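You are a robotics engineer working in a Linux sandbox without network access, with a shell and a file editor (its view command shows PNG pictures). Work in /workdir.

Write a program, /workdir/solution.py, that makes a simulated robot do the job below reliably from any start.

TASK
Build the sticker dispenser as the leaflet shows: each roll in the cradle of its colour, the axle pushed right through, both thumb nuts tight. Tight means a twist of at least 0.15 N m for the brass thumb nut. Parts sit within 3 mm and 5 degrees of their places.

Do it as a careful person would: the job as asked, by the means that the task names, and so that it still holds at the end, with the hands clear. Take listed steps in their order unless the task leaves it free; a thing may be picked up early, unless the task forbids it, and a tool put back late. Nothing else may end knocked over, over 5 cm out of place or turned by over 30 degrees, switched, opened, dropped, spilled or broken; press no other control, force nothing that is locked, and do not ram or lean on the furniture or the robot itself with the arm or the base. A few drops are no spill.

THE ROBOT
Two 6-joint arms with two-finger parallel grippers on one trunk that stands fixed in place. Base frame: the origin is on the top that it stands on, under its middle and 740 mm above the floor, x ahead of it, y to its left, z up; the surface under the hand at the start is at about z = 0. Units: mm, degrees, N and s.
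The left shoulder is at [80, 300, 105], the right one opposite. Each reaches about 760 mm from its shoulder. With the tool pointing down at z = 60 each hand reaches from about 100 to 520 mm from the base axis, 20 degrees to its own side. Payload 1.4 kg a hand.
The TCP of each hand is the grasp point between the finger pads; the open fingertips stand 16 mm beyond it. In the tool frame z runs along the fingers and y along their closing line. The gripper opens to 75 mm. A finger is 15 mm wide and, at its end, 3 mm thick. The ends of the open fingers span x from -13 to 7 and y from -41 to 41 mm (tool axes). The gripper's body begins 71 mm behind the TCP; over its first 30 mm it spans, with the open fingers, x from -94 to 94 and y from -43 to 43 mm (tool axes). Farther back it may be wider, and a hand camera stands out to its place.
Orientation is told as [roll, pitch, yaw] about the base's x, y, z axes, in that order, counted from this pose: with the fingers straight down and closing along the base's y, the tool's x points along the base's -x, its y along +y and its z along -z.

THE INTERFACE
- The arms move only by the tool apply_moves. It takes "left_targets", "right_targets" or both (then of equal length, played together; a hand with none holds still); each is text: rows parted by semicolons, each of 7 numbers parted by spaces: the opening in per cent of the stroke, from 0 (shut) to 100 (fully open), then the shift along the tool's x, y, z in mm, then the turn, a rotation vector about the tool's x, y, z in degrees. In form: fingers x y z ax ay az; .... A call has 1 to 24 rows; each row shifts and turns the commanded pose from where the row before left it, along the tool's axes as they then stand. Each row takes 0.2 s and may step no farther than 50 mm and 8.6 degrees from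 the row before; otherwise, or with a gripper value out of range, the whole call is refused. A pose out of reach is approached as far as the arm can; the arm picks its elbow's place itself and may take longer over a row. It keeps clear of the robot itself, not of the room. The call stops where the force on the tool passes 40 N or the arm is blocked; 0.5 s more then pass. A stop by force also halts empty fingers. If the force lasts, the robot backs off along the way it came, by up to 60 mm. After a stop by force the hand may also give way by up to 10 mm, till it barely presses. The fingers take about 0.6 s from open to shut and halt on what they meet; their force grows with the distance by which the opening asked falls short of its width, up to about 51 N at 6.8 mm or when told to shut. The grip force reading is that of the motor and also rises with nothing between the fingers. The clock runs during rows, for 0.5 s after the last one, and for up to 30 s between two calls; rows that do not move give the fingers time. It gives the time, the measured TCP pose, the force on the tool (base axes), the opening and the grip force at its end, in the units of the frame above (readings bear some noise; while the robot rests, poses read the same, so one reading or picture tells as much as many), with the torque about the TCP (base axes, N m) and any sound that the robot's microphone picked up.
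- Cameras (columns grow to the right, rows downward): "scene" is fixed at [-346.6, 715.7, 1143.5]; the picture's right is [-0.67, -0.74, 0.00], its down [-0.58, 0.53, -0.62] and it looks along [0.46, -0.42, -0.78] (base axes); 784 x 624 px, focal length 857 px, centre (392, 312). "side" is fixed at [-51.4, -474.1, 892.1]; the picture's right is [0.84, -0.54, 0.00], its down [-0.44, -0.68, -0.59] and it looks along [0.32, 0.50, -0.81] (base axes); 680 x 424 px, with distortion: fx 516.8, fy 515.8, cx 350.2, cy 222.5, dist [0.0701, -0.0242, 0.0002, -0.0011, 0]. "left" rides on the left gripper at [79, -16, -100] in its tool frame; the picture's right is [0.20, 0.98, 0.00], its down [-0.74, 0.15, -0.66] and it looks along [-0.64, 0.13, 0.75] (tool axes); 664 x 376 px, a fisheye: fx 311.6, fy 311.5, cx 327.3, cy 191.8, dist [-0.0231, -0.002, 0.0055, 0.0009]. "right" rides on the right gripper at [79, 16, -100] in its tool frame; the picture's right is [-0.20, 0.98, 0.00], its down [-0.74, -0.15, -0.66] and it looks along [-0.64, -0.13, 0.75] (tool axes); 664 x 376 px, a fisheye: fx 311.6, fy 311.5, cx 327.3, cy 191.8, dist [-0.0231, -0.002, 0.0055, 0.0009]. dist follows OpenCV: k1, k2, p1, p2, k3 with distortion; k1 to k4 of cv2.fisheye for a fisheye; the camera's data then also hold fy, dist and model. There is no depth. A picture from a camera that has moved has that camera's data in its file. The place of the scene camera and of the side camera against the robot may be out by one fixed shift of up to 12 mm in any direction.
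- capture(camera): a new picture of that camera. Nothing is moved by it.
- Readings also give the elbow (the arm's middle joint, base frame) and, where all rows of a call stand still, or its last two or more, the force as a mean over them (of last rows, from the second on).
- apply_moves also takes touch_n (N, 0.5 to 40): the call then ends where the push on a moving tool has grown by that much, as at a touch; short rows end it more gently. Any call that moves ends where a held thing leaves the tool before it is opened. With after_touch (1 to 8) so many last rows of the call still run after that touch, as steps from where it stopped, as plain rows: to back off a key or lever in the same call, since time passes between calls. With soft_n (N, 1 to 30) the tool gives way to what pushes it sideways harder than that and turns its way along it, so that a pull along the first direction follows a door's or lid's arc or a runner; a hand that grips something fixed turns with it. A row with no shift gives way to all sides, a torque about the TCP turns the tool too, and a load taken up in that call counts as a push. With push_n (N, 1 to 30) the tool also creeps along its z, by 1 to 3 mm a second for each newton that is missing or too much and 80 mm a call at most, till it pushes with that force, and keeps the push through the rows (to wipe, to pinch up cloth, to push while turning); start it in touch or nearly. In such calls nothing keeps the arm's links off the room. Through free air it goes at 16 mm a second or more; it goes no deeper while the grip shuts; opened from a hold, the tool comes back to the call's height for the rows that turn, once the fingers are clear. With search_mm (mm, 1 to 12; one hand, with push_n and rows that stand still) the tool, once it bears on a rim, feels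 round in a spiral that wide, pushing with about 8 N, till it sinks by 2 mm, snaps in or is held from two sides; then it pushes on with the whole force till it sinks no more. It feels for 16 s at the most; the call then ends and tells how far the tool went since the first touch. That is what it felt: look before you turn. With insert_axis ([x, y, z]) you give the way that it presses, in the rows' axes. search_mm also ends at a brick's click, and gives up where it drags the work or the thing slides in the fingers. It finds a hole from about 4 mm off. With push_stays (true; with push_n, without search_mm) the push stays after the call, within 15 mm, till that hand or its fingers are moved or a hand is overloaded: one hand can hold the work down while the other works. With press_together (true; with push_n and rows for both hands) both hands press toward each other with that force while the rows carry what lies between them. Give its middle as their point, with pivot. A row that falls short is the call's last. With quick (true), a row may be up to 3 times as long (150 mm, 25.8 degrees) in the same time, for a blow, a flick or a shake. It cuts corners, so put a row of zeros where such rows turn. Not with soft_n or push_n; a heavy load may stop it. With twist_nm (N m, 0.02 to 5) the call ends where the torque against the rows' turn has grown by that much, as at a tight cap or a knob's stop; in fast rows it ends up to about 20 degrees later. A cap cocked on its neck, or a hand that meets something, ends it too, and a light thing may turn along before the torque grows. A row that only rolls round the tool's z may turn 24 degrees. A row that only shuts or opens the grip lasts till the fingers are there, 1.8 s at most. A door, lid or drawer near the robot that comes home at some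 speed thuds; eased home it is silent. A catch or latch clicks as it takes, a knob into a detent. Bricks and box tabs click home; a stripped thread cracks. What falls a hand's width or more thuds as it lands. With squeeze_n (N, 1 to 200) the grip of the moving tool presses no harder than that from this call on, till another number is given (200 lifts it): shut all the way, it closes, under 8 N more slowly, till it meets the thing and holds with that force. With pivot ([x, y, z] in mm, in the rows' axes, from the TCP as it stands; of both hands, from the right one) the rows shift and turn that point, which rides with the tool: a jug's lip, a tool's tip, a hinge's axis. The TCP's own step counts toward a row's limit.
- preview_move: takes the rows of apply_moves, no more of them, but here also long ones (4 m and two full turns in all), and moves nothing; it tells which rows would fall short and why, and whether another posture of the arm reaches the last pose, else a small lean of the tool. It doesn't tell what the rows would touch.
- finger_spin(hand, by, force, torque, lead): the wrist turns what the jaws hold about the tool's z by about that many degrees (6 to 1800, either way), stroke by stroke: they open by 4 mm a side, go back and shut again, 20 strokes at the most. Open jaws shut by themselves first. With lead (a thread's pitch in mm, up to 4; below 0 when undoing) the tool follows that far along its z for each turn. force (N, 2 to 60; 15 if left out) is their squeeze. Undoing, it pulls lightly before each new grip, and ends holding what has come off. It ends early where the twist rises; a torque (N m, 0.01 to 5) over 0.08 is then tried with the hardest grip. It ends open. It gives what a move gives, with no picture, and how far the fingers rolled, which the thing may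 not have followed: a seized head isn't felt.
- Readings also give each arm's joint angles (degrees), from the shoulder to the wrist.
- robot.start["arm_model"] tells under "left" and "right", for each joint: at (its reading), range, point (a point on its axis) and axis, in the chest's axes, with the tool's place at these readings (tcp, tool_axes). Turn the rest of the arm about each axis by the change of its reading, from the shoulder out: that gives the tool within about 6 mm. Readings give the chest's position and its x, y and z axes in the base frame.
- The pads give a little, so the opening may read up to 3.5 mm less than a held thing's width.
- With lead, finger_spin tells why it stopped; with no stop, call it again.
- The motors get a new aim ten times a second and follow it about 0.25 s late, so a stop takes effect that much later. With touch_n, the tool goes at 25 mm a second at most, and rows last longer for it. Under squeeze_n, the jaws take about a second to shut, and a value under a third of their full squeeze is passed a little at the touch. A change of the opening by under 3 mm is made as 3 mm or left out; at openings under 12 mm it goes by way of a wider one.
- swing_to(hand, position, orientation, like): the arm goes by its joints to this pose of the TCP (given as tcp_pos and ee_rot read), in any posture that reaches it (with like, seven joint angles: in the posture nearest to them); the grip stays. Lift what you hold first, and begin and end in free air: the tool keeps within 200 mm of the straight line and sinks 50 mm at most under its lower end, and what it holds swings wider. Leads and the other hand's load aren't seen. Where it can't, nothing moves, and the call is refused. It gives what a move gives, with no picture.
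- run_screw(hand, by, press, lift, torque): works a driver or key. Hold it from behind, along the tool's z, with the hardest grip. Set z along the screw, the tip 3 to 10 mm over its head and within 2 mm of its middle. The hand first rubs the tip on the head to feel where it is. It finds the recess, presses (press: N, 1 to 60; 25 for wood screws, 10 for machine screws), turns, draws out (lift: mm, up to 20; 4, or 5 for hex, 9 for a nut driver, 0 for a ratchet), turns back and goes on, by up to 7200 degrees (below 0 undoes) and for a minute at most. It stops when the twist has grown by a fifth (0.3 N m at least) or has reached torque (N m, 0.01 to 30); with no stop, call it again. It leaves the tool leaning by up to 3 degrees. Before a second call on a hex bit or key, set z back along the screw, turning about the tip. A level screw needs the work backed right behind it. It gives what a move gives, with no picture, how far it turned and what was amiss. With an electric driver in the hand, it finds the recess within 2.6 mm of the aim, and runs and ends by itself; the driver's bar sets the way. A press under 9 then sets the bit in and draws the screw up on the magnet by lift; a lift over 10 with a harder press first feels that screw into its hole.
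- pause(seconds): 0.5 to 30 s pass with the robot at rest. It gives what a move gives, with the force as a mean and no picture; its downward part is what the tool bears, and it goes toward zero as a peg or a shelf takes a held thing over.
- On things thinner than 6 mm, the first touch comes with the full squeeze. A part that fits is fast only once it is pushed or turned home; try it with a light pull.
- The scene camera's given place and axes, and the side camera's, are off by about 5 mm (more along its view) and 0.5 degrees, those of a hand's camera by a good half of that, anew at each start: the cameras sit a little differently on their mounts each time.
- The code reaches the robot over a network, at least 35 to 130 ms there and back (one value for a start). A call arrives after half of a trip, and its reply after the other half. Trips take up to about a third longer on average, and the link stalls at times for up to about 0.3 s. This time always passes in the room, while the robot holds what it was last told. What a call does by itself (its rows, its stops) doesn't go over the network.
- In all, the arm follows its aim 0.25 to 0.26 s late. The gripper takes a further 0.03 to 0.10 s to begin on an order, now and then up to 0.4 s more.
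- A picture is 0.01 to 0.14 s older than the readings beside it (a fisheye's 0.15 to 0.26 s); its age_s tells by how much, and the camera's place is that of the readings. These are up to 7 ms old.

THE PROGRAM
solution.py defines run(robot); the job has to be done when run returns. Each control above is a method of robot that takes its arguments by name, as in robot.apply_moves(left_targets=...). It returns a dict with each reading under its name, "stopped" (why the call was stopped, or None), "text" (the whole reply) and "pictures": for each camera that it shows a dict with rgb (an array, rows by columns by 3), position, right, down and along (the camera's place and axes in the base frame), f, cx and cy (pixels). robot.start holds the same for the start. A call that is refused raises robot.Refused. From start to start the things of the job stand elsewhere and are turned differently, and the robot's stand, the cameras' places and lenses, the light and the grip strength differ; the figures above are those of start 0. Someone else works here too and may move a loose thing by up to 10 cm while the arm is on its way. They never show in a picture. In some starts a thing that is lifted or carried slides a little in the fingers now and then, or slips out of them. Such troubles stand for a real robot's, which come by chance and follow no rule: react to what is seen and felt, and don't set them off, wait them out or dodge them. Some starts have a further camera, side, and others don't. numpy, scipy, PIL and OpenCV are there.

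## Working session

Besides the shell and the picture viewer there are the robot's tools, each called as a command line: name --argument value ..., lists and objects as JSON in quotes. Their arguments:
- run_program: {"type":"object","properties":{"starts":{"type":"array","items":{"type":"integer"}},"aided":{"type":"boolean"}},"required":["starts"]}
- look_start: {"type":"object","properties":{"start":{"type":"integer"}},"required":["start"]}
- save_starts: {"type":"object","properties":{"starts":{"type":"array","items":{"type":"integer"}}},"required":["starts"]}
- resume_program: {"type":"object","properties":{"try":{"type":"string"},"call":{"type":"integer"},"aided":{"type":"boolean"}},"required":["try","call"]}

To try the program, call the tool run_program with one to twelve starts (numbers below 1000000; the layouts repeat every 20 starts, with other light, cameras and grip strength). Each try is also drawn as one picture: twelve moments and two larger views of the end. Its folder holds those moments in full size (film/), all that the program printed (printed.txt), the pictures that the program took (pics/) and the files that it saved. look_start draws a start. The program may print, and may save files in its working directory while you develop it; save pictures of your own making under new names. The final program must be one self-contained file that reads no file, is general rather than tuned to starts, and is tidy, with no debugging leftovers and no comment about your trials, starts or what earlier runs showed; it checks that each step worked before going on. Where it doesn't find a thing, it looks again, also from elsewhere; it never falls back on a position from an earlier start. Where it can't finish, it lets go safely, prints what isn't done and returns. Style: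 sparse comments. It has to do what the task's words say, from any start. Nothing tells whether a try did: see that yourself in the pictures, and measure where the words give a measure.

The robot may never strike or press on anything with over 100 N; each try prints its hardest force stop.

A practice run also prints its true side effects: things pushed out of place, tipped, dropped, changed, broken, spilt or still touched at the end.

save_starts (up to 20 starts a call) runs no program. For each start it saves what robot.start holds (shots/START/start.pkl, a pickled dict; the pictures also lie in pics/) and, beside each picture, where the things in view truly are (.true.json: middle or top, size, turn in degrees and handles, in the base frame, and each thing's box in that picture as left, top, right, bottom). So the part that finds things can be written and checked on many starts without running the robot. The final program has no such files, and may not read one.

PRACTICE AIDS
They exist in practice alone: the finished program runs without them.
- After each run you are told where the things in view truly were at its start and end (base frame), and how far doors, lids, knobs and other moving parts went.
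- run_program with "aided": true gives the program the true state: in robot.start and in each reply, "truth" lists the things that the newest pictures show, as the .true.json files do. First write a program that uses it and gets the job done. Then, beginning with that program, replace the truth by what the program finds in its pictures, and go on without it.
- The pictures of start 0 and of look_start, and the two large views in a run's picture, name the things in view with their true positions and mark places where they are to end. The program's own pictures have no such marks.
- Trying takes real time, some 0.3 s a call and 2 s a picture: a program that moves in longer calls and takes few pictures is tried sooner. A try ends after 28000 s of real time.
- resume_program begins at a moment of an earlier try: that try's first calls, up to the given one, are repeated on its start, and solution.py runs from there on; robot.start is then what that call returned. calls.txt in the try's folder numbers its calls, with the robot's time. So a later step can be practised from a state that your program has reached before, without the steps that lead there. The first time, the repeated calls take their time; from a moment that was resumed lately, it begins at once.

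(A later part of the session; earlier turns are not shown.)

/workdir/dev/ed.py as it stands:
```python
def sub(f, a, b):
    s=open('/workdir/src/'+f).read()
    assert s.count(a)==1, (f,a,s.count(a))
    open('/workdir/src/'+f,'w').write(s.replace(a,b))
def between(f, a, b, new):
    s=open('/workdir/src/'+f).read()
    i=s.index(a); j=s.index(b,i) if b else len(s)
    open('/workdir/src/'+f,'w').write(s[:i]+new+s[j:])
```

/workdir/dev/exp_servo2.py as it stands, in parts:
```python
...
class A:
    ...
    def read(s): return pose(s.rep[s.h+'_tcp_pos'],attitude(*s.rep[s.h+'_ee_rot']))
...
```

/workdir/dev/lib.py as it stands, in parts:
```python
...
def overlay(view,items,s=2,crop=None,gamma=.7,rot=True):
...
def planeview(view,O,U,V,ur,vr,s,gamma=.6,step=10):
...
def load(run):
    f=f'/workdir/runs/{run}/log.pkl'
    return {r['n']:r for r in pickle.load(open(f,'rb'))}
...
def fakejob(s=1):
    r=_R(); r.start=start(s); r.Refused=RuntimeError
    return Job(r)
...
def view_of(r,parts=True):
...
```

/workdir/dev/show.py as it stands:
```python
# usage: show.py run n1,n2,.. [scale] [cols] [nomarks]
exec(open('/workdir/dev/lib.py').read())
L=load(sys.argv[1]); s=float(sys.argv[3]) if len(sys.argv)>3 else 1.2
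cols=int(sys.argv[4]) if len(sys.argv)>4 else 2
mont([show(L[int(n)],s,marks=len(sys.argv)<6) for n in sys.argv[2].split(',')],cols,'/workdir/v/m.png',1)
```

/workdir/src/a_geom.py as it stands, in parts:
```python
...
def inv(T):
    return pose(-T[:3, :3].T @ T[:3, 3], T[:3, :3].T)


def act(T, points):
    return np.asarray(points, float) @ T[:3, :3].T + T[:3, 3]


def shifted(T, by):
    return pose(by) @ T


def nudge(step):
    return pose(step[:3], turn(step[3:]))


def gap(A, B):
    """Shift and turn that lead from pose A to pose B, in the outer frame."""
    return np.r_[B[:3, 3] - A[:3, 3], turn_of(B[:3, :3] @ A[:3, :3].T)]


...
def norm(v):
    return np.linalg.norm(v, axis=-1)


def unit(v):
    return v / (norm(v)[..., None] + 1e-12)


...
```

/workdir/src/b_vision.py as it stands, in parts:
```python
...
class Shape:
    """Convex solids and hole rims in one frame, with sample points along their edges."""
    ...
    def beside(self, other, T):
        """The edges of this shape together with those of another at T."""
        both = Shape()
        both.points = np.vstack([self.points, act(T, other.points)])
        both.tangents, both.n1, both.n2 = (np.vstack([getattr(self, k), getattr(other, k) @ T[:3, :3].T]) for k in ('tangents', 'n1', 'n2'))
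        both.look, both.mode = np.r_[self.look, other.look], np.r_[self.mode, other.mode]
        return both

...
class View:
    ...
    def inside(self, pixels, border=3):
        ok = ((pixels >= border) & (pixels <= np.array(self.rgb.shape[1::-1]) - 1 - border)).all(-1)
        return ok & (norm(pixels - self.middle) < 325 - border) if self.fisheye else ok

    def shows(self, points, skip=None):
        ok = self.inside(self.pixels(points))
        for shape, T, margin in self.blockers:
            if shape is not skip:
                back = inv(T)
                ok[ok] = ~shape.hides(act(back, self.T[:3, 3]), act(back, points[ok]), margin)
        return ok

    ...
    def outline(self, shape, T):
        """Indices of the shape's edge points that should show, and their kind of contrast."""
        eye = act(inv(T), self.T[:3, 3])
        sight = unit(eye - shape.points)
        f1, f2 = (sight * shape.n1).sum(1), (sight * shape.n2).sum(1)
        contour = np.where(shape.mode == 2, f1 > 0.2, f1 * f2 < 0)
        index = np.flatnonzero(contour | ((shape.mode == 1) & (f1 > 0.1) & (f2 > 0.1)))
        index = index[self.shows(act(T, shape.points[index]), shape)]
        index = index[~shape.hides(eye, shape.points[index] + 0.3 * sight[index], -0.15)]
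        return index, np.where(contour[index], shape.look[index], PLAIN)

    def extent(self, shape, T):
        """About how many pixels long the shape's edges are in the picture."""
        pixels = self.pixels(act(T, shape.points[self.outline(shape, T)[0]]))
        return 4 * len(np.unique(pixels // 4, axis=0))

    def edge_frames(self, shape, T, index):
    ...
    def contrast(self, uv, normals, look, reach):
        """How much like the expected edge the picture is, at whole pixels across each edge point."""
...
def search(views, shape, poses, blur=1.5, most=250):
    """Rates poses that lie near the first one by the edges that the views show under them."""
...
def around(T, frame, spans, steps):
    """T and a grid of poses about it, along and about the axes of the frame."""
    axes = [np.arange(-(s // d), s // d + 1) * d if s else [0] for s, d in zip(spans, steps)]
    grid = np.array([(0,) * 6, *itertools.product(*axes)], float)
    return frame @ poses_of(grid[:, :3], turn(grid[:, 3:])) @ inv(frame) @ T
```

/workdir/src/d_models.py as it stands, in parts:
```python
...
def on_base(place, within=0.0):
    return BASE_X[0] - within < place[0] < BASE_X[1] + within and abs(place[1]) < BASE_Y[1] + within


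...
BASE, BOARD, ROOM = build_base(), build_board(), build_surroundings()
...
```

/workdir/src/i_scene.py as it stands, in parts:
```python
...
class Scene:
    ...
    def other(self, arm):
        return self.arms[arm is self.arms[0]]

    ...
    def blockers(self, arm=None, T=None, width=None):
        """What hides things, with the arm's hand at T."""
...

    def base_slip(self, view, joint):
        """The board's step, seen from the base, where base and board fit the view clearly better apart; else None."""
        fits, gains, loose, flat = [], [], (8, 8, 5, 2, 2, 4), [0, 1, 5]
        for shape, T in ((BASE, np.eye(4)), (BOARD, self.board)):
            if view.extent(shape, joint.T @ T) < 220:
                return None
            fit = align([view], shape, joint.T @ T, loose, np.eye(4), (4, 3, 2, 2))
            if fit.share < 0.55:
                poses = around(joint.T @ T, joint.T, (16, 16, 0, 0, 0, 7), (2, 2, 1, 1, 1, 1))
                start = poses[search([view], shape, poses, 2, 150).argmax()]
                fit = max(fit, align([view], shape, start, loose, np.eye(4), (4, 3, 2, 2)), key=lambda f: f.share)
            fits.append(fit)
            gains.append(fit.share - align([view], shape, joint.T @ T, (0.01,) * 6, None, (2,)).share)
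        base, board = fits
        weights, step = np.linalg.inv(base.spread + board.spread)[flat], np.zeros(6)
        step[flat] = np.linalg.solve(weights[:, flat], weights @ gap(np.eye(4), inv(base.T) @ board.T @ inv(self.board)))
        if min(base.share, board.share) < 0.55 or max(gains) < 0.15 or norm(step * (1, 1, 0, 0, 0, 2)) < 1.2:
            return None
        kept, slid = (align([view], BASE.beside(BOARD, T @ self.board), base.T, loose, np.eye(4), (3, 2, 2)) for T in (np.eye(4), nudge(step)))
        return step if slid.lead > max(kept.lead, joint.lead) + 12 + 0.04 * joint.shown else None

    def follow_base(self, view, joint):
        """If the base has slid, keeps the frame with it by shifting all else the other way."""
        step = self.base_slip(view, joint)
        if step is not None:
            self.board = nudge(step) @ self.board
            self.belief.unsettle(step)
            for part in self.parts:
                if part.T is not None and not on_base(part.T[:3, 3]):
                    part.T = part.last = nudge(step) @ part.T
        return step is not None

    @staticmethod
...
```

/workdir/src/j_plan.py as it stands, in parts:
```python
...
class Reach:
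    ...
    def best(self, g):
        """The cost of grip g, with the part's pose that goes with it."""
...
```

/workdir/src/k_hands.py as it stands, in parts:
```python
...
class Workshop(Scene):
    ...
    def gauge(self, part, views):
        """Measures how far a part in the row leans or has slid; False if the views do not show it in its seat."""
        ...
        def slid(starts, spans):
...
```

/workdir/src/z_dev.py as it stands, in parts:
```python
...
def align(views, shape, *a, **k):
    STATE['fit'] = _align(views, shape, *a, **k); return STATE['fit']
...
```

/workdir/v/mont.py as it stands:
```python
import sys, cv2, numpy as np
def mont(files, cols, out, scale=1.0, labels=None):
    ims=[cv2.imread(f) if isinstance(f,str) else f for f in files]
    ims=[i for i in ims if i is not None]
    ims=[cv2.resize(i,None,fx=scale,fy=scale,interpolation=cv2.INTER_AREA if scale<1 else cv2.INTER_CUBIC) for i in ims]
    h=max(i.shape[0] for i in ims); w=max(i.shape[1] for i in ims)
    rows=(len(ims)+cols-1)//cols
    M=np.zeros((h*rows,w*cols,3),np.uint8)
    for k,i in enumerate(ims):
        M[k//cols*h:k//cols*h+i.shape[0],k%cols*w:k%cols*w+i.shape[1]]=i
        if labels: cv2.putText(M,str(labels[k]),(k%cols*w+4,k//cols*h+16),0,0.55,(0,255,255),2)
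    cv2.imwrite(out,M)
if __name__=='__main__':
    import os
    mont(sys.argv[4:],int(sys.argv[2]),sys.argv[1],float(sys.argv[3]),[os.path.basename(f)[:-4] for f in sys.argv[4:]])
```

View /workdir/v/m.png

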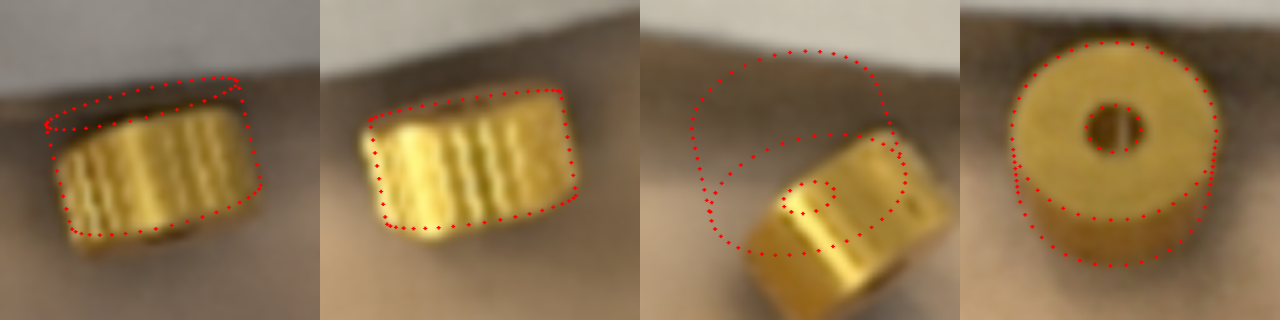

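```bash
cd /workdir && cat > dev/t_slip4.py <<'E'
exec(open('/workdir/dev/lib.py').read())
run=sys.argv[1]; L=load(run); j=fakejob()
for n in map(int,sys.argv[2:]):
    r=dict(L[n])
    if 'board' not in r: continue
    prev=L[n-1].get('board',np.eye(4)); 
    S=r['board']@inv(prev)   # undo a slide taken at this picture
    r['T']=inv(S)@r['T']; r['tool']=inv(S)@r['tool']; r['board']=prev
    v=view_of(r); j.board=prev
    joint=align([v],BASE.beside(BOARD,j.board),np.eye(4),(5,5,5,2,2,2),v.tool,(6,6,5,5,4,3,2,2))
    out=[]; fits=[]
    for shape,T in ((BASE,np.eye(4)),(BOARD,j.board)):
        loose=(8,8,5,2,2,4)
        fit=align([v],shape,joint.T@T,loose,np.eye(4),(4,3,2,2))
        poses=around(joint.T@T,joint.T,(16,16,0,0,0,7),(2,2,1,1,1,1))
        f2=align([v],shape,poses[search([v],shape,poses,2,150).argmax()],loose,np.eye(4),(4,3,2,2))
        out.append(f'ext {v.extent(shape,joint.T@T)} sh {fit.share:.2f}/{fit.shown} -> {f2.share:.2f}/{f2.shown} sd {np.sqrt(np.diag(f2.spread))[[0,1,5]]}'); fits.append(max(fit,f2,key=lambda f:f.share))
    sup=lambda K: sum(align([v],s,K@T,(.7,)*6,None,(2,2)).lead for s,T in v.items.values() if on_base(T[:3,3]))
    print(n,f'joint {joint.share:.2f}',*out,'step',gap(np.eye(4),inv(fits[0].T)@fits[1].T@inv(j.board))[[0,1,5]],f'sup {sup(joint.T):.0f} {sup(fits[0].T):.0f}',j.base_slip(v,joint) is not None)
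E
OMP_NUM_THREADS=1 python dev/t_slip4.py 022_start57 160 161 162 163 164 165 166 167 171 173; grep -c "BASE SLID" runs/016*/printed.txt
```

```text
160 joint 0.72 ext 132 sh 0.57/55 -> 0.57/54 sd [0.97 0.66 0.32] ext 1276 sh 0.73/498 -> 0.73/498 sd [0.14 0.2  0.05] step [0.26 0.23 0.03] sup 190 189 False
161 joint 0.56 ext 300 sh 0.64/153 -> 0.88/25 sd [2.4  0.89 1.15] ext 660 sh 0.61/274 -> 0.61/274 sd [0.61 0.58 0.1 ] step [-12.4   -5.19   6.36] sup 100 -109 False
162 joint 0.44 ext 280 sh 0.27/149 -> 0.55/25 sd [2.79 1.1  1.31] ext 576 sh 0.58/237 -> 0.58/237 sd [0.68 0.68 0.12] step [-14.31  -0.81   6.91] sup 161 -81 False
163 joint 0.47 ext 284 sh 0.18/181 -> 0.27/404 sd [0.36 0.6  0.14] ext 832 sh 0.63/356 -> 0.63/356 sd [0.29 0.39 0.08] step [12.4   4.76 -4.91] sup -204 13 False
164 joint 0.44 ext 740 sh 0.13/298 -> 0.26/166 sd [0.71 0.38 0.27] ext 1032 sh 0.73/415 -> 0.73/415 sd [0.13 0.32 0.03] step [-16.11   3.86  -6.45] sup -231 -228 False
165 joint 0.61 ext 128 sh 0.09/28 -> 0.18/215 sd [1.31 1.5  0.4 ] ext 1980 sh 0.65/894 -> 0.65/894 sd [0.14 0.21 0.04] step [11.12  5.87 -5.34] sup -153 32 False
166 joint 0.61 ext 172 sh 0.22/47 -> 0.20/234 sd [0.75 0.62 0.22] ext 1916 sh 0.65/877 -> 0.65/877 sd [0.15 0.23 0.05] step [-3.11 -1.34  0.92] sup -218 -223 False
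167 joint 0.61 ext 432 sh 0.18/156 -> 0.23/247 sd [0.67 0.21 0.34] ext 1296 sh 0.78/482 -> 0.78/482 sd [0.34 0.33 0.07] step [10.76  3.42 -5.48] sup -201 246 False
171 joint 0.92 ext 112 sh 0.05/41 -> 0.26/49 sd [7.77 1.06 1.21] ext 1076 sh 0.99/343 -> 0.99/343 sd [0.53 0.42 0.09] step [ 3.84 10.34 -0.49] sup -181 -197 False
173 joint 0.79 ext 228 sh 0.13/88 -> 0.46/56 sd [2.26 3.57 1.4 ] ext 1076 sh 0.93/391 -> 0.93/391 sd [0.4  0.27 0.1 ] step [ 6.04  5.64 -7.45] sup -89 68 False
runs/016_start20/printed.txt:0
runs/016_start21/printed.txt:0
runs/016_start22/printed.txt:0
runs/016_start23/printed.txt:0
runs/016_start24/printed.txt:0
runs/016_start25/printed.txt:0
runs/016_start26/printed.txt:0
runs/016_start28/printed.txt:0
runs/016_start32/printed.txt:0
runs/016_start33/printed.txt:0
runs/016_start35/printed.txt:0
runs/016_start36/printed.txt:0
```

```bash
cd /workdir && cat > /tmp/e.py <<'E'
exec(open('/workdir/dev/ed.py').read())
sub('b_vision.py', '''        """Indices of the shape's edge points that should show, and their kind of contrast."""
''', '''        """Indices of the shape's edge points that should show, and their kind of contrast."""
        if shape.mode is None:
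            return np.arange(len(shape.points)), shape.look
''')
sub('b_vision.py', '''    def extent(self, shape, T):
        """About how many pixels long the shape's edges are in the picture."""
        pixels = self.pixels(act(T, shape.points[self.outline(shape, T)[0]]))
        return 4 * len(np.unique(pixels // 4, axis=0))
''', '''    def sketch(self, things):
        """The edges that these shapes show where they stand, as one shape that shows the same edges wherever it is put."""
        found, sketch = [(shape, T, *self.outline(shape, T)) for shape, T in things], Shape()
        sketch.points = np.vstack([act(T, shape.points[index]) for shape, T, index, _ in found])
        sketch.tangents, sketch.n1, sketch.n2 = (np.vstack([getattr(shape, k)[index] @ T[:3, :3].T for shape, T, index, _ in found])
                                                 for k in ('tangents', 'n1', 'n2'))
        sketch.look, sketch.mode = np.concatenate([look for *_, look in found]), None
        return sketch

    def extent(self, sketch):
        """About how many pixels long the sketch's edges are."""
        return 4 * len(np.unique(self.pixels(sketch.points) // 4, axis=0))
''')
sub('b_vision.py', '''        both.look, both.mode = np.r_[self.look, other.look], np.r_[self.mode, other.mode]
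''', '''        both.look, both.mode = np.r_[self.look, other.look], None if self.mode is None else np.r_[self.mode, other.mode]
''')
between('i_scene.py', '    def base_slip(self, view, joint):', '    def follow_base', '''    def base_slip(self, view, joint):
        """The board's step, seen from the base, where base and board fit the view clearly better apart; else None.

        The parts on the base have some play, so a short step must also show in the edges of the bare base.
        """
        base = [(BASE, np.eye(4))]
        load = [(part.shape, part.T) for part in self.parts if part.T is not None and on_base(part.T[:3, 3])]
        bare, laden, board = (view.sketch(things) for things in (base, base + load, [(BOARD, self.board)]))
        fits, gains, loose, flat = [], [], (8, 8, 5, 2, 2, 4), [0, 1, 5]
        for sketch in (laden, board):
            if view.extent(sketch) < 220:
                return None
            fit = align([view], sketch, joint.T, loose, np.eye(4), (4, 3, 2, 2))
            if fit.share < 0.5:
                poses = around(joint.T, joint.T, (16, 16, 0, 0, 0, 7), (2, 2, 1, 1, 1, 1))
                start = poses[search([view], sketch, poses, 2, 200).argmax()]
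                fit = max(fit, align([view], sketch, start, loose, np.eye(4), (4, 3, 2, 2)), key=lambda f: f.share)
            fits.append(fit)
            gains.append(fit.share - align([view], sketch, joint.T, (0.01,) * 6, None, (2,)).share)
        weights, step = np.linalg.inv(fits[0].spread + fits[1].spread)[flat], np.zeros(6)
        step[flat] = np.linalg.solve(weights[:, flat], weights @ gap(np.eye(4), inv(fits[0].T) @ fits[1].T))
        length = norm(step * (1, 1, 0, 0, 0, 2))
        if min(fit.share for fit in fits) < 0.5 or max(gains) < 0.15 or length < 1.2:
            return None
        for sketch in (laden, bare) if length < 7 else (laden,):
            slid, *kept = (align([view], sketch.beside(board, S), T, loose, np.eye(4), (3, 2, 2))
                           for S, T in ((nudge(step), fits[0].T), (np.eye(4), fits[0].T), (np.eye(4), joint.T)))
            if slid.count < max(fit.count for fit in kept) + 12 + 0.04 * slid.shown:
                return None
        return step

''')
E
python /tmp/e.py && cat > dev/t_slip.py <<'E'
exec(open('/workdir/dev/lib.py').read())
class P_: pass
for run in sys.argv[1:]:
    L=load(run); j=fakejob(); out=[]; t=time.time(); used=0
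    for n,r in L.items():
        if n<4: continue
        v=view_of(r); v.blockers[1]=(BOARD,j.board,-0.2)
        j.parts=[]
        for s,T in v.items.values():
            p=P_(); p.shape,p.T=s,T; j.parts.append(p)
        free=align([v],BASE.beside(BOARD,j.board),np.eye(4),(5,5,5,2,2,2),v.tool,(6,6,5,5,4,3,2,2))
        c=j.base_slip(v,free)
        if c is not None:
            j.board=nudge(c)@j.board; out.append(f'{n}:{gap(np.eye(4),j.board)[[0,1,5]].round(1)} {free.share:.2f}')
    print(run,len(L),f'{(time.time()-t)/len(L):.2f}s/pic',*out,flush=True)
E
export OMP_NUM_THREADS=1; (python dev/t_slip.py 022_start{57,58,59,60} 019_start{40,41,42,43,44,45} > /tmp/a.txt 2>&1 &  python dev/t_slip.py 016_start{21,22,26,23} 019_start{46,48,52,53,55,56} > /tmp/b.txt 2>&1; wait); cat /tmp/a.txt /tmp/b.txt
```

```text
022_start57 173 0.18s/pic 169:[-2.4  0.4 -1.1] 0.30 170:[-5.4  1.7 -2.3] 0.11
022_start58 197 0.17s/pic
022_start59 209 0.16s/pic
022_start60 140 0.15s/pic
019_start40 111 0.15s/pic
019_start41 153 0.16s/pic
019_start42 218 0.19s/pic 154:[-3.3 -7.5  1.8] 0.67 170:[-6.6 -2.9 -1.6] 0.17
019_start43 429 0.21s/pic
019_start44 169 0.16s/pic
019_start45 195 0.15s/pic
016_start21 29 0.16s/pic
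016_start22 198 0.17s/pic
016_start26 214 0.17s/pic 175:[1.8 0.5 0.4] 0.63 193:[ 1.2 -0.2  1.2] 0.76 206:[ 1.4 -0.4  2.1] 0.68 210:[ 3.  -0.1  2.2] 0.77
016_start23 199 0.16s/pic
019_start46 164 0.15s/pic 161:[2.2 1.7 0.3] 0.65
019_start48 154 0.12s/pic
019_start52 175 0.15s/pic
019_start53 207 0.16s/pic
019_start55 181 0.18s/pic
019_start56 160 0.17s/pic
```

```bash
cd /workdir && ls runs/019_start46 | head; sed -i 's/^    v=view_of(r); j.board=prev/    v=view_of(r); j.board=prev; j.parts=[type("P",(),dict(shape=s,T=T)) for s,T in v.items.values()]; st=j.base_slip(v,align([v],BASE.beside(BOARD,j.board),np.eye(4),(5,5,5,2,2,2),v.tool,(6,6,5,5,4,3,2,2))); print(n,st); continue/' dev/t_slip4.py; OMP_NUM_THREADS=1 python dev/t_slip4.py 022_start57 160 161 162 163 164 165 166 167 168 169 170 171 172 173;  grep -n -B6 -A6 "pic 161 " runs/019_start46/printed.txt | cut -c1-150; python dev/show.py 019_start46 158,161,162,164 1 2
```

```text
calls.pkl
calls.txt
film
film.png
log.pkl
pics
printed.txt
solution.py
160 None
161 None
162 None
163 [11.95  3.89  0.    0.    0.   -5.76]
164 [12.02  3.49  0.    0.    0.   -5.79]
165 [11.7   3.49  0.    0.    0.   -5.72]
166 [11.43  3.71  0.    0.    0.   -5.84]
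167 [11.41  3.28  0.    0.    0.   -5.77]
168 [ 8.74  4.    0.    0.    0.   -6.85]
169 [ 8.87  4.2   0.    0.    0.   -6.82]
170 [ 6.21  5.09  0.    0.    0.   -8.02]
171 [ 6.38  5.1   0.    0.    0.   -8.14]
172 [ 6.56  5.37  0.    0.    0.   -8.01]
173 [ 6.19  5.42  0.    0.    0.   -7.9 ]
630-    opening 37 -> 36.3 0.0
631-[1316] pic 160 right kit 0.72/236 [ 0.33 -0.1  -0.07 -0.04  0.   -0.01] 
632-    shake [-0.8 -0.4 -1.4 -0.2  0.3  0.2] -> [-0.7 -0.4 -0.5 -0.2  0.2  0.1]
633-    opening 0 -> 20.2 56.9
634-STRAIN right z 50.0 idle 0.11 most 0.27 turned 16
635-    opening 37 -> 36.3 0.1
636:[1328] pic 161 right kit 0.68/259 [ 0.14 -0.1   0.11  0.01  0.03 -0.01] 
637-    shake [-0.9 -0.8 -1.2  0.   0.2  0. ] -> [ 0.2 -0.1 -0.8 -0.1  0.1  0.1]
638-    opening 0 -> 20.7 56.5
639-STRAIN right z 50.0 idle 0.11 most 0.35 turned 20
640-    opening 37 -> 36.3 0.0
641-    line err [ 0.7 -0.4  0.3 -0.   0.  -0.5] F [-0.7, 0.3, -2.9]
642-[1340] pic 162 right kit 0.77/199 [-0.12  1.54 -0.12  0.1  -0.12  0.28] 
```

View /workdir/v/m.png

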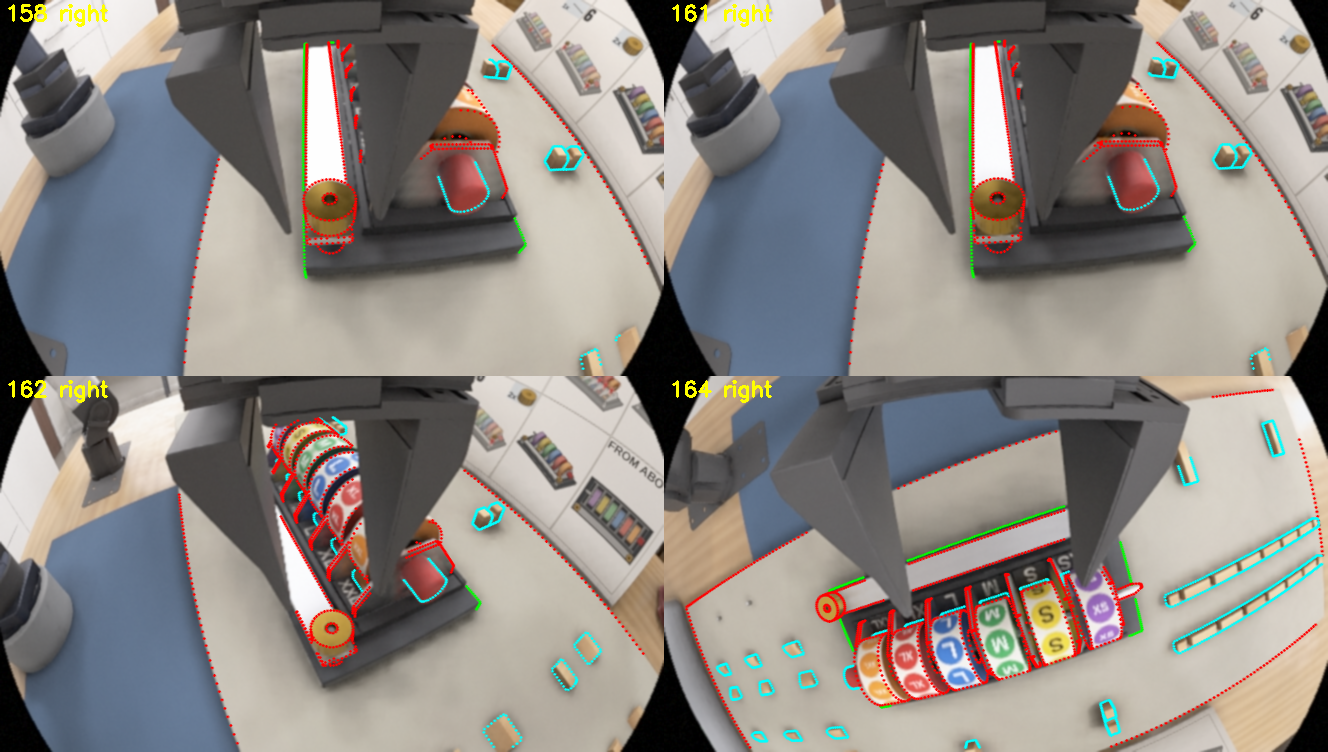

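```bash
cd /workdir && for s in 57 58 59 60; do echo == $s; grep -E "gauge axle|PINCH|PLAN axle|held axle" runs/022_start$s/printed.txt | cut -c1-130 | awk '/held axle/{l=$0; next} {if(l){print l; l=""}; print}'; done; python - <<'E'
import json,glob
f=glob.glob('/workdir/shots/0/**/*scene*.true.json',recursive=True)[0]
d=json.load(open(f)); d=d if isinstance(d,list) else d.get('things',d)
print([t['name'] for t in d]); print([t for t in d if 'axle' in t['name']])
E
```

```text
== 57
PLAN axle right cost 2.0 final w 19.6 z [ 0.    0.17 -0.98] [-0.17  0.17 -0.97] 0.5s
  held axle 0.51/7 v1 UNSURE at [-0.2  2.9 -0.3 -0.  -0.   0. ] hold [114.2  -0.3  23.7] chg [0. 0. 0.]
  gauge axle ok 0.71/70 [-0.3  3.7 -0.2 -0.   0.   0.1]
PINCH plate 1
  gauge axle ok 0.82/91 [-0.1 -2.  -0.3  0.  -0.  -0. ]
PINCH plate 5
  gauge axle ok 0.81/85 [-0.3 -1.7 -0.2 -0.  -0.   0.1]
PLAN axle left cost 1.0 final w 19.6 z [ 0.17 -0.17 -0.97] [ 0.17 -0.17 -0.97] 0.6s
  held axle 0.00/0 v1 UNSURE at [-0.6  2.7 -0.3 -0.1 -0.  -0.1] hold [113.5   0.  -15.9] chg [0. 0. 0.]
  gauge axle ok 0.77/85 [-0.7 -1.2 -0.1  0.   0.  -0.1]
PINCH orange roll
  gauge axle ok 0.84/89 [-0.6 -1.5 -0.5  0.  -0.  -0.1]
== 58
PLAN axle right cost 1.0 final w 19.6 z [ 0.  0. -1.] [-0.17  0.   -0.98] 0.3s
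  held axle 0.02/0 v1 UNSURE at [-0.2  1.   0.4 -0.3  0.  -0. ] hold [111.7   0.4   2.6] chg [0. 0. 0.]
  gauge axle ok 0.70/70 [-0.1  3.5 -0.1  0.   0.   0. ]
PINCH plate 1
  gauge axle ok 0.59/69 [-0.2 -1.8 -0.1  0.   0.  -0. ]
PINCH plate 6
  gauge axle ok 0.62/72 [-0.1 -1.4 -0.1  0.  -0.  -0. ]
PINCH orange roll
  gauge axle ok 0.60/66 [-0.1 -1.4 -0.1  0.  -0.  -0. ]
  gauge axle ok 0.60/67 [-0.3 -1.3 -0.1  0.   0.  -0.1]
== 59
PLAN axle right cost 5.1 final w 19.6 z [ 0.    0.5  -0.87] [ 0.    0.5  -0.87] 1.1s
  held axle 1.00/10 v1 sure at [-0.2  2.3 -0.5 -0.  -0.  -0.1] hold [-101.7    0.4   68.8] chg [0.1 0.  0. ]
  gauge axle ok 0.66/73 [-0.7 -0.6 -0.3  0.   0.  -0.1]
PINCH plate 1
  gauge axle ok 0.69/75 [-0.7 -1.2 -0.3  0.   0.  -0. ]
PINCH plate 3
  gauge axle ok 0.70/72 [-0.7 -2.4 -0.3  0.   0.  -0. ]
PINCH plate 4
  gauge axle ok 0.72/75 [-0.7 -2.7 -0.3  0.   0.  -0.1]
PINCH plate 6
  gauge axle ok 0.69/72 [-0.7 -2.8 -0.3  0.   0.  -0.1]
PINCH plate 7
  gauge axle ok 0.70/78 [-0.6 -3.  -0.3  0.   0.  -0.1]
PLAN axle left cost 0.4 final w 19.6 z [ 0.17  0.   -0.98] [ 0.17  0.   -0.98] 0.7s
  held axle 0.26/3 v1 UNSURE at [-0.1  2.7 -1.3  0.2 -0.  -0.3] hold [111.8   0.    4.3] chg [0. 0. 0.]
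  gauge axle ok 0.68/76 [-1.  -0.2 -0.4  0.   0.  -0.1]
PINCH orange roll
  gauge axle ok 0.52/58 [-0.8 -0.8 -0.3  0.   0.  -0.1]
  gauge axle FAILED 0.23/18 [-0. -0.  0. -0.  0. -0.]
PINCH green roll
PINCH blue roll
  gauge axle FAILED 0.16/18 [-0. -0. -0. -0.  0. -0.]
PLAN axle left cost 0.3 final w 19.6 z [ 0.17 -0.01 -0.98] [ 0.17  0.   -0.98] 0.8s
  held axle 0.20/2 v1 UNSURE at [-0.1  1.7 -2.3 -0.1  0.  -0.4] hold [112.4   0.    4.3] chg [0. 0. 0.]
  gauge axle ok 0.52/55 [-0.4  3.6 -0.2  0.   0.  -0.1]
PINCH plate 1
  gauge axle ok 0.52/56 [-0.5  0.5 -0.2  0.   0.  -0.1]
== 60
PLAN axle right cost 5.1 final w 19.6 z [ 0.    0.5  -0.87] [ 0.    0.5  -0.87] 1.3s
  held axle 1.00/14 v1 sure at [-0.9  2.3 -0.4 -0.4  0.   0.1] hold [-99.2   0.3  65.3] chg [-0.  0. -0.]
  gauge axle ok 0.63/65 [-0.3  3.5 -0.1  0.   0.  -0.1]
PINCH plate 1
  gauge axle ok 0.71/74 [-0.4 -1.3 -0.2  0.   0.  -0.1]
['divider plate', 'divider plate', 'divider plate', 'divider plate', 'divider plate', 'divider plate', 'divider plate', 'purple sticker roll', 'yellow sticker roll', 'green sticker roll', 'blue sticker roll', 'red sticker roll', 'orange sticker roll', 'steel axle', 'peel bar', 'brass thumb nut']
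[{'name': 'steel axle', 'centre': [410.0, 80.0, 28.0], 'size': [246.0, 20.0, 20.0], 'yaw': -90.0, 'tilt': 0, 'foot_top_z': [18.0, 38.0], 'box': [381, 237, 425, 270]}]
```

View /workdir/start0/pics/000_scene.png

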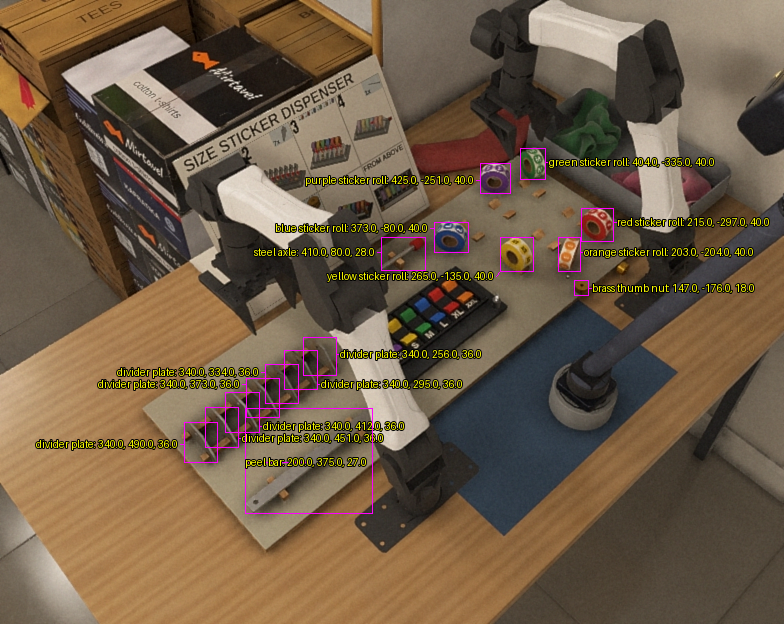

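```bash
cd /workdir && cat > dev/t_gap.py <<'E'
exec(open('/workdir/dev/lib.py').read())
ims=[]
for run in sys.argv[1:]:
    L=load(run); best=[]
    for n,r in L.items():
        it={a:T for a,_,T in r['items']}
        if 'peel bar' in it and abs(it['peel bar'][1,3])<20 and 'axle' in it:
            c=r['T'][:3,3]; v=view_of(r,False); p=np.array([[0,-101,67.5]])
            if v.shows(p)[0] and v.inside(v.pixels(p),20)[0]: best.append((abs(c[1]+101)/norm(c-p[0])+norm(c-p[0])/2000,n))
    for _,n in sorted(best)[:2]:
        r=L[n]; v=view_of(r); print(run,n,r['T'][:3,3],[T[1,3].round(1) for a,_,T in r['items'] if a=='axle'])
        s=unit(np.array([0,-101,57.5])-r['T'][:3,3]); U=unit(np.cross(s,Y))
        ims.append(planeview(v,(0,0,57.5),Y,U,(-128,-88),(-16,16),8,step=5))
mont(ims,4,'/workdir/v/m.png',1)
E
OMP_NUM_THREADS=1 python dev/t_gap.py 022_start57 022_start58 022_start59 022_start60
```

```text
022_start57 170 [-113.95  -73.26  205.17] [np.float64(-0.8)]
022_start57 132 [-146.87  -72.86  164.35] [np.float64(-0.8)]
022_start58 196 [ -69.97 -137.03  227.41] [np.float64(-0.7)]
022_start58 179 [ -97.92 -187.49  205.55] [np.float64(-0.7)]
022_start59 206 [-44.52 -82.2  194.41] [np.float64(4.3)]
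022_start59 207 [-44.33 -81.59 170.24] [np.float64(4.3)]
022_start60 110 [ 105.16 -259.32  163.36] [np.float64(-0.6)]
022_start60 108 [ 105.15 -259.5   163.37] [np.float64(-0.6)]
```

View /workdir/v/m.png

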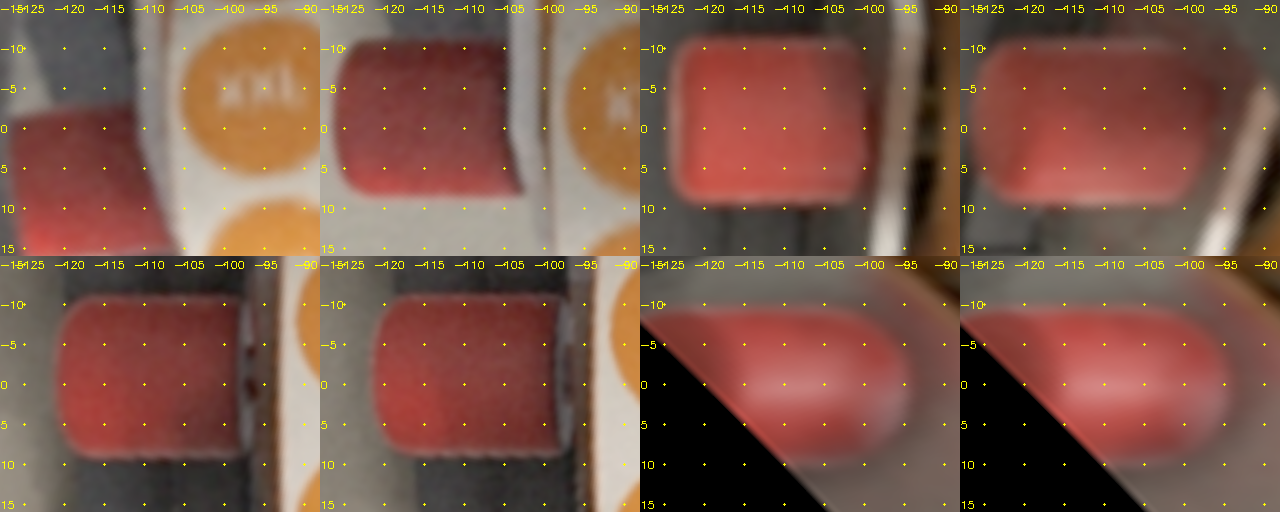

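```bash
cd /workdir && n=$(grep -n "gauge axle FAILED" runs/022_start59/printed.txt | head -1 | cut -d: -f1); tail -n +$((n-14)) runs/022_start59/printed.txt | grep -E "pic|gauge|refit|REVIEW|PINCH" | cut -c1-120 | head -48; python dev/show.py 022_start59 192,193,198,199 1 2
```

```text
[1435] pic 190 left kit 0.62/235 [ 0.54 -0.11  0.17 -0.07 -0.05  0.12] 
[1440] pic 191 left kit 0.86/283 [-0.9  -1.09 -0.18 -0.07  0.22  0.01] 
[1444] pic 192 left kit 0.84/361 [ 0.44 -0.38 -0.33 -0.05 -0.12  0.07] 
  gauge plate 1 ok 0.79/59 [-0.4  0.4 -0.  -1.  -0.  -0. ]
  gauge plate 2 ok 0.88/123 [-0.6  0.2 -0.  -0.2 -0.1 -0. ]
  gauge plate 3 ok 0.92/141 [-0.6  0.3 -0.  -0.5 -0.   0.3]
  gauge plate 4 ok 0.72/151 [-0.5  0.3  0.  -0.6  0.   0.2]
  gauge plate 5 ok 0.63/94 [-0.5 -0.  -0.1 -0.1 -0.   0. ]
  gauge plate 6 ok 0.77/116 [-0.1  0.1 -0.1 -0.3 -0.   0. ]
  gauge plate 7 ok 0.85/87 [ 0.4  0.1 -0.  -0.3  0.1 -0. ]
  gauge axle FAILED 0.23/18 [-0. -0.  0. -0.  0. -0.]
  refit axle ok 0.70 n60 [-0.7 -0.9 54.6] off 4.0 mm 0.8 deg
  gauge purple roll ok 0.89/90 [ 0.6  1.7  0.1 -0.4  0.  -0.3]
  gauge yellow roll ok 0.79/116 [ 0.5 -1.   0.5  0.1  0.   0.3]
  gauge green roll ok 0.76/102 [-0.7  2.4  0.3  0.   0.  -0.2]
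  gauge blue roll ok 0.80/79 [0.5 3.  0.2 1.7 0.  0.4]
  gauge red roll ok 1.00/59 [ 0.2  0.3  0.1 -1.9  0.   0.1]
  gauge orange roll ok 0.92/61 [-0.1  0.2  0.2 -0.5  0.   1.1]
REVIEW wrong: ['green roll', 'blue roll']
PINCH green roll
[1450] pic 193 left kit 0.66/519 [ 0.72  0.94  0.24 -0.07 -0.03  0.33] 
[1452] pic 194 left kit 0.66/573 [-0.45 -0.39  0.27 -0.   -0.04 -0.03] 
PINCH blue roll
[1462] pic 195 left kit 0.69/572 [ 0.69  0.53  0.17 -0.11 -0.03  0.22] 
[1464] pic 196 left kit 0.70/509 [-0.85 -0.91  0.15 -0.   -0.08 -0.02] 
[1475] pic 197 left kit 0.64/586 [ 0.05  0.18 -0.38  0.08 -0.04  0.01] 
[1479] pic 198 left kit 0.64/580 [ 0.72 -0.49 -0.22 -0.12 -0.11 -0.  ] 
  gauge plate 1 ok 0.82/78 [-0.6 -0.1 -0.1  0.5 -0.1 -0.1]
  gauge plate 2 ok 0.77/112 [-0.5  0.1 -0.1  0.  -0.1 -0.1]
  gauge plate 3 ok 0.82/146 [-0.5  0.1 -0.1 -0.1 -0.   0. ]
  gauge plate 4 ok 0.82/132 [-0.5  0.5 -0.  -1.1 -0.1 -0. ]
  gauge plate 5 ok 0.77/167 [-0.5 -0.   0.   0.1 -0.  -0.1]
  gauge plate 6 ok 0.79/130 [-0.1  0.1 -0.1 -0.4 -0.  -0.1]
  gauge plate 7 ok 0.69/75 [ 0.3 -0.1 -0.   0.1 -0.   0. ]
  gauge axle FAILED 0.16/18 [-0. -0. -0. -0.  0. -0.]
  refit axle ok 0.67 n74 [ 0.1 -1.4 54.2] off 3.3 mm 0.7 deg
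  gauge purple roll ok 0.76/114 [ 0.1  1.3  0.3 -0.8  0.  -0.2]
  gauge yellow roll ok 0.82/107 [ 0.3 -0.4  0.   0.4 -0.  -1.3]
  gauge green roll ok 0.77/95 [-0.7  0.7 -0.  -0.3 -0.   0.3]
  gauge blue roll ok 0.90/117 [ 0.3  0.6 -0.   0.1  0.   0.1]
  gauge red roll ok 0.91/118 [-0.3  0.7 -0.1 -0.  -0.  -0.4]
  gauge orange roll ok 0.84/111 [-0.2  0.  -0.  -0.1 -0.   0.5]
REVIEW wrong: ['axle']
[1486] pic 199 left kit 0.77/258 [ 1.69  1.99 -0.01  0.09  0.09  0.34] 
  refit axle ok 0.65 n27 [ 0.1 -1.5 54.2] off 3.2 mm 0.7 deg
[1491] pic 200 left kit 0.89/163 [-0.69 -0.41  0.46  0.05 -0.05 -0.14] 
[1493] pic 201 left kit 0.92/185 [-0.52 -0.51 -0.22 -0.01  0.01 -0.09] 
[1495] pic 202 left kit 0.90/195 [-0.25 -0.09 -0.14  0.03  0.02 -0.02] 
```

View /workdir/v/m.png

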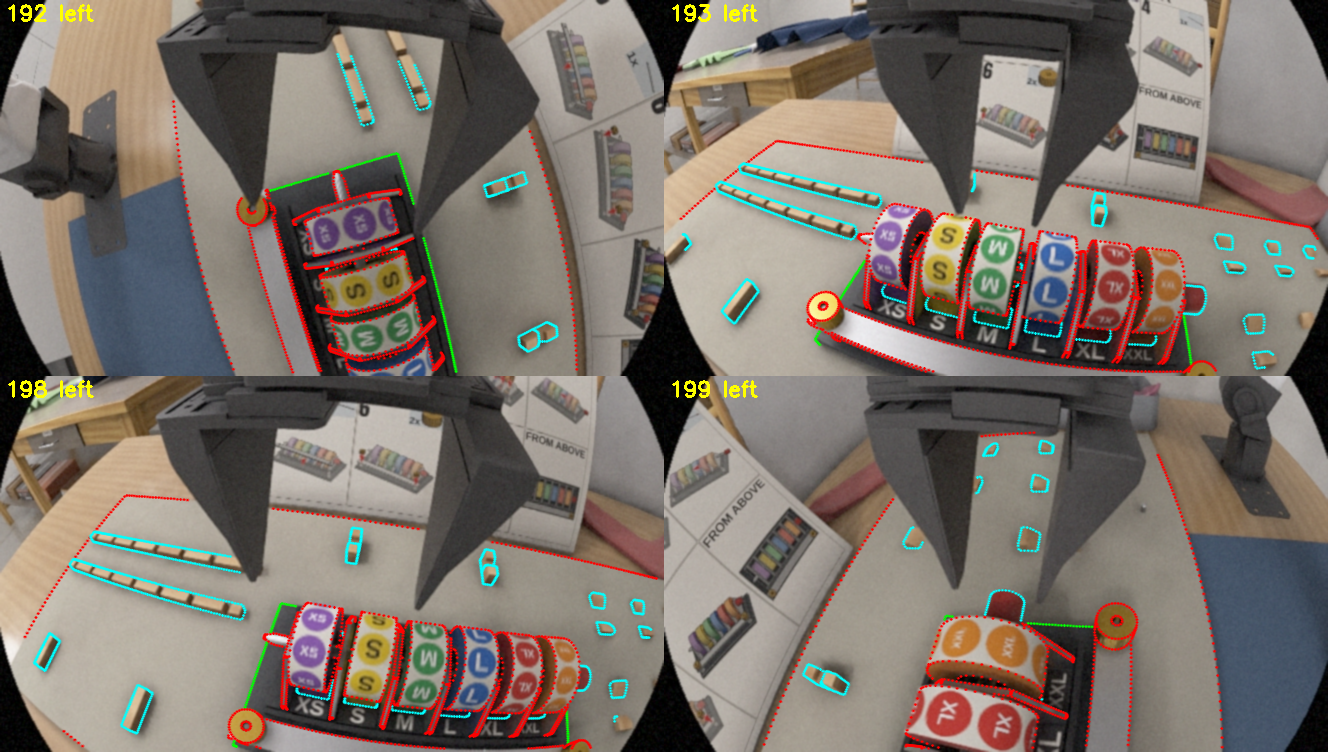

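```bash
cd /workdir && cat > dev/t_g.py <<'E'
exec(open('/workdir/dev/lib.py').read())
L=load('022_start59'); j=fakejob(); ax=j.axle; ims=[]
for ns in ((191,192),(197,198),(208,209)):
    vs=[view_of(L[n]) for n in ns]
    for v in vs: v.blockers=[b for b in v.blockers if b[0] is not v.items['axle'][0]]
    print(j.gauge(ax,vs), gap(ax.goal,ax.T) if ax.T is not None else None)
    for v in vs:
        for p in (ax.mark,ax.tip*.93):
            u=v.pixels(act(ax.goal,p))
            if v.inside(u,25): ims.append(overlay(v,[(ax.shape,shifted(ax.goal,-1*Y))],4,(u[0]-25,u[1]-25,u[0]+25,u[1]+25)))
mont(ims,6,'/workdir/v/m.png',1)
E
OMP_NUM_THREADS=1 python dev/t_g.py
```

```text
False None
False None
True [-0.45  0.46 -0.21  0.03  0.   -0.11]
```

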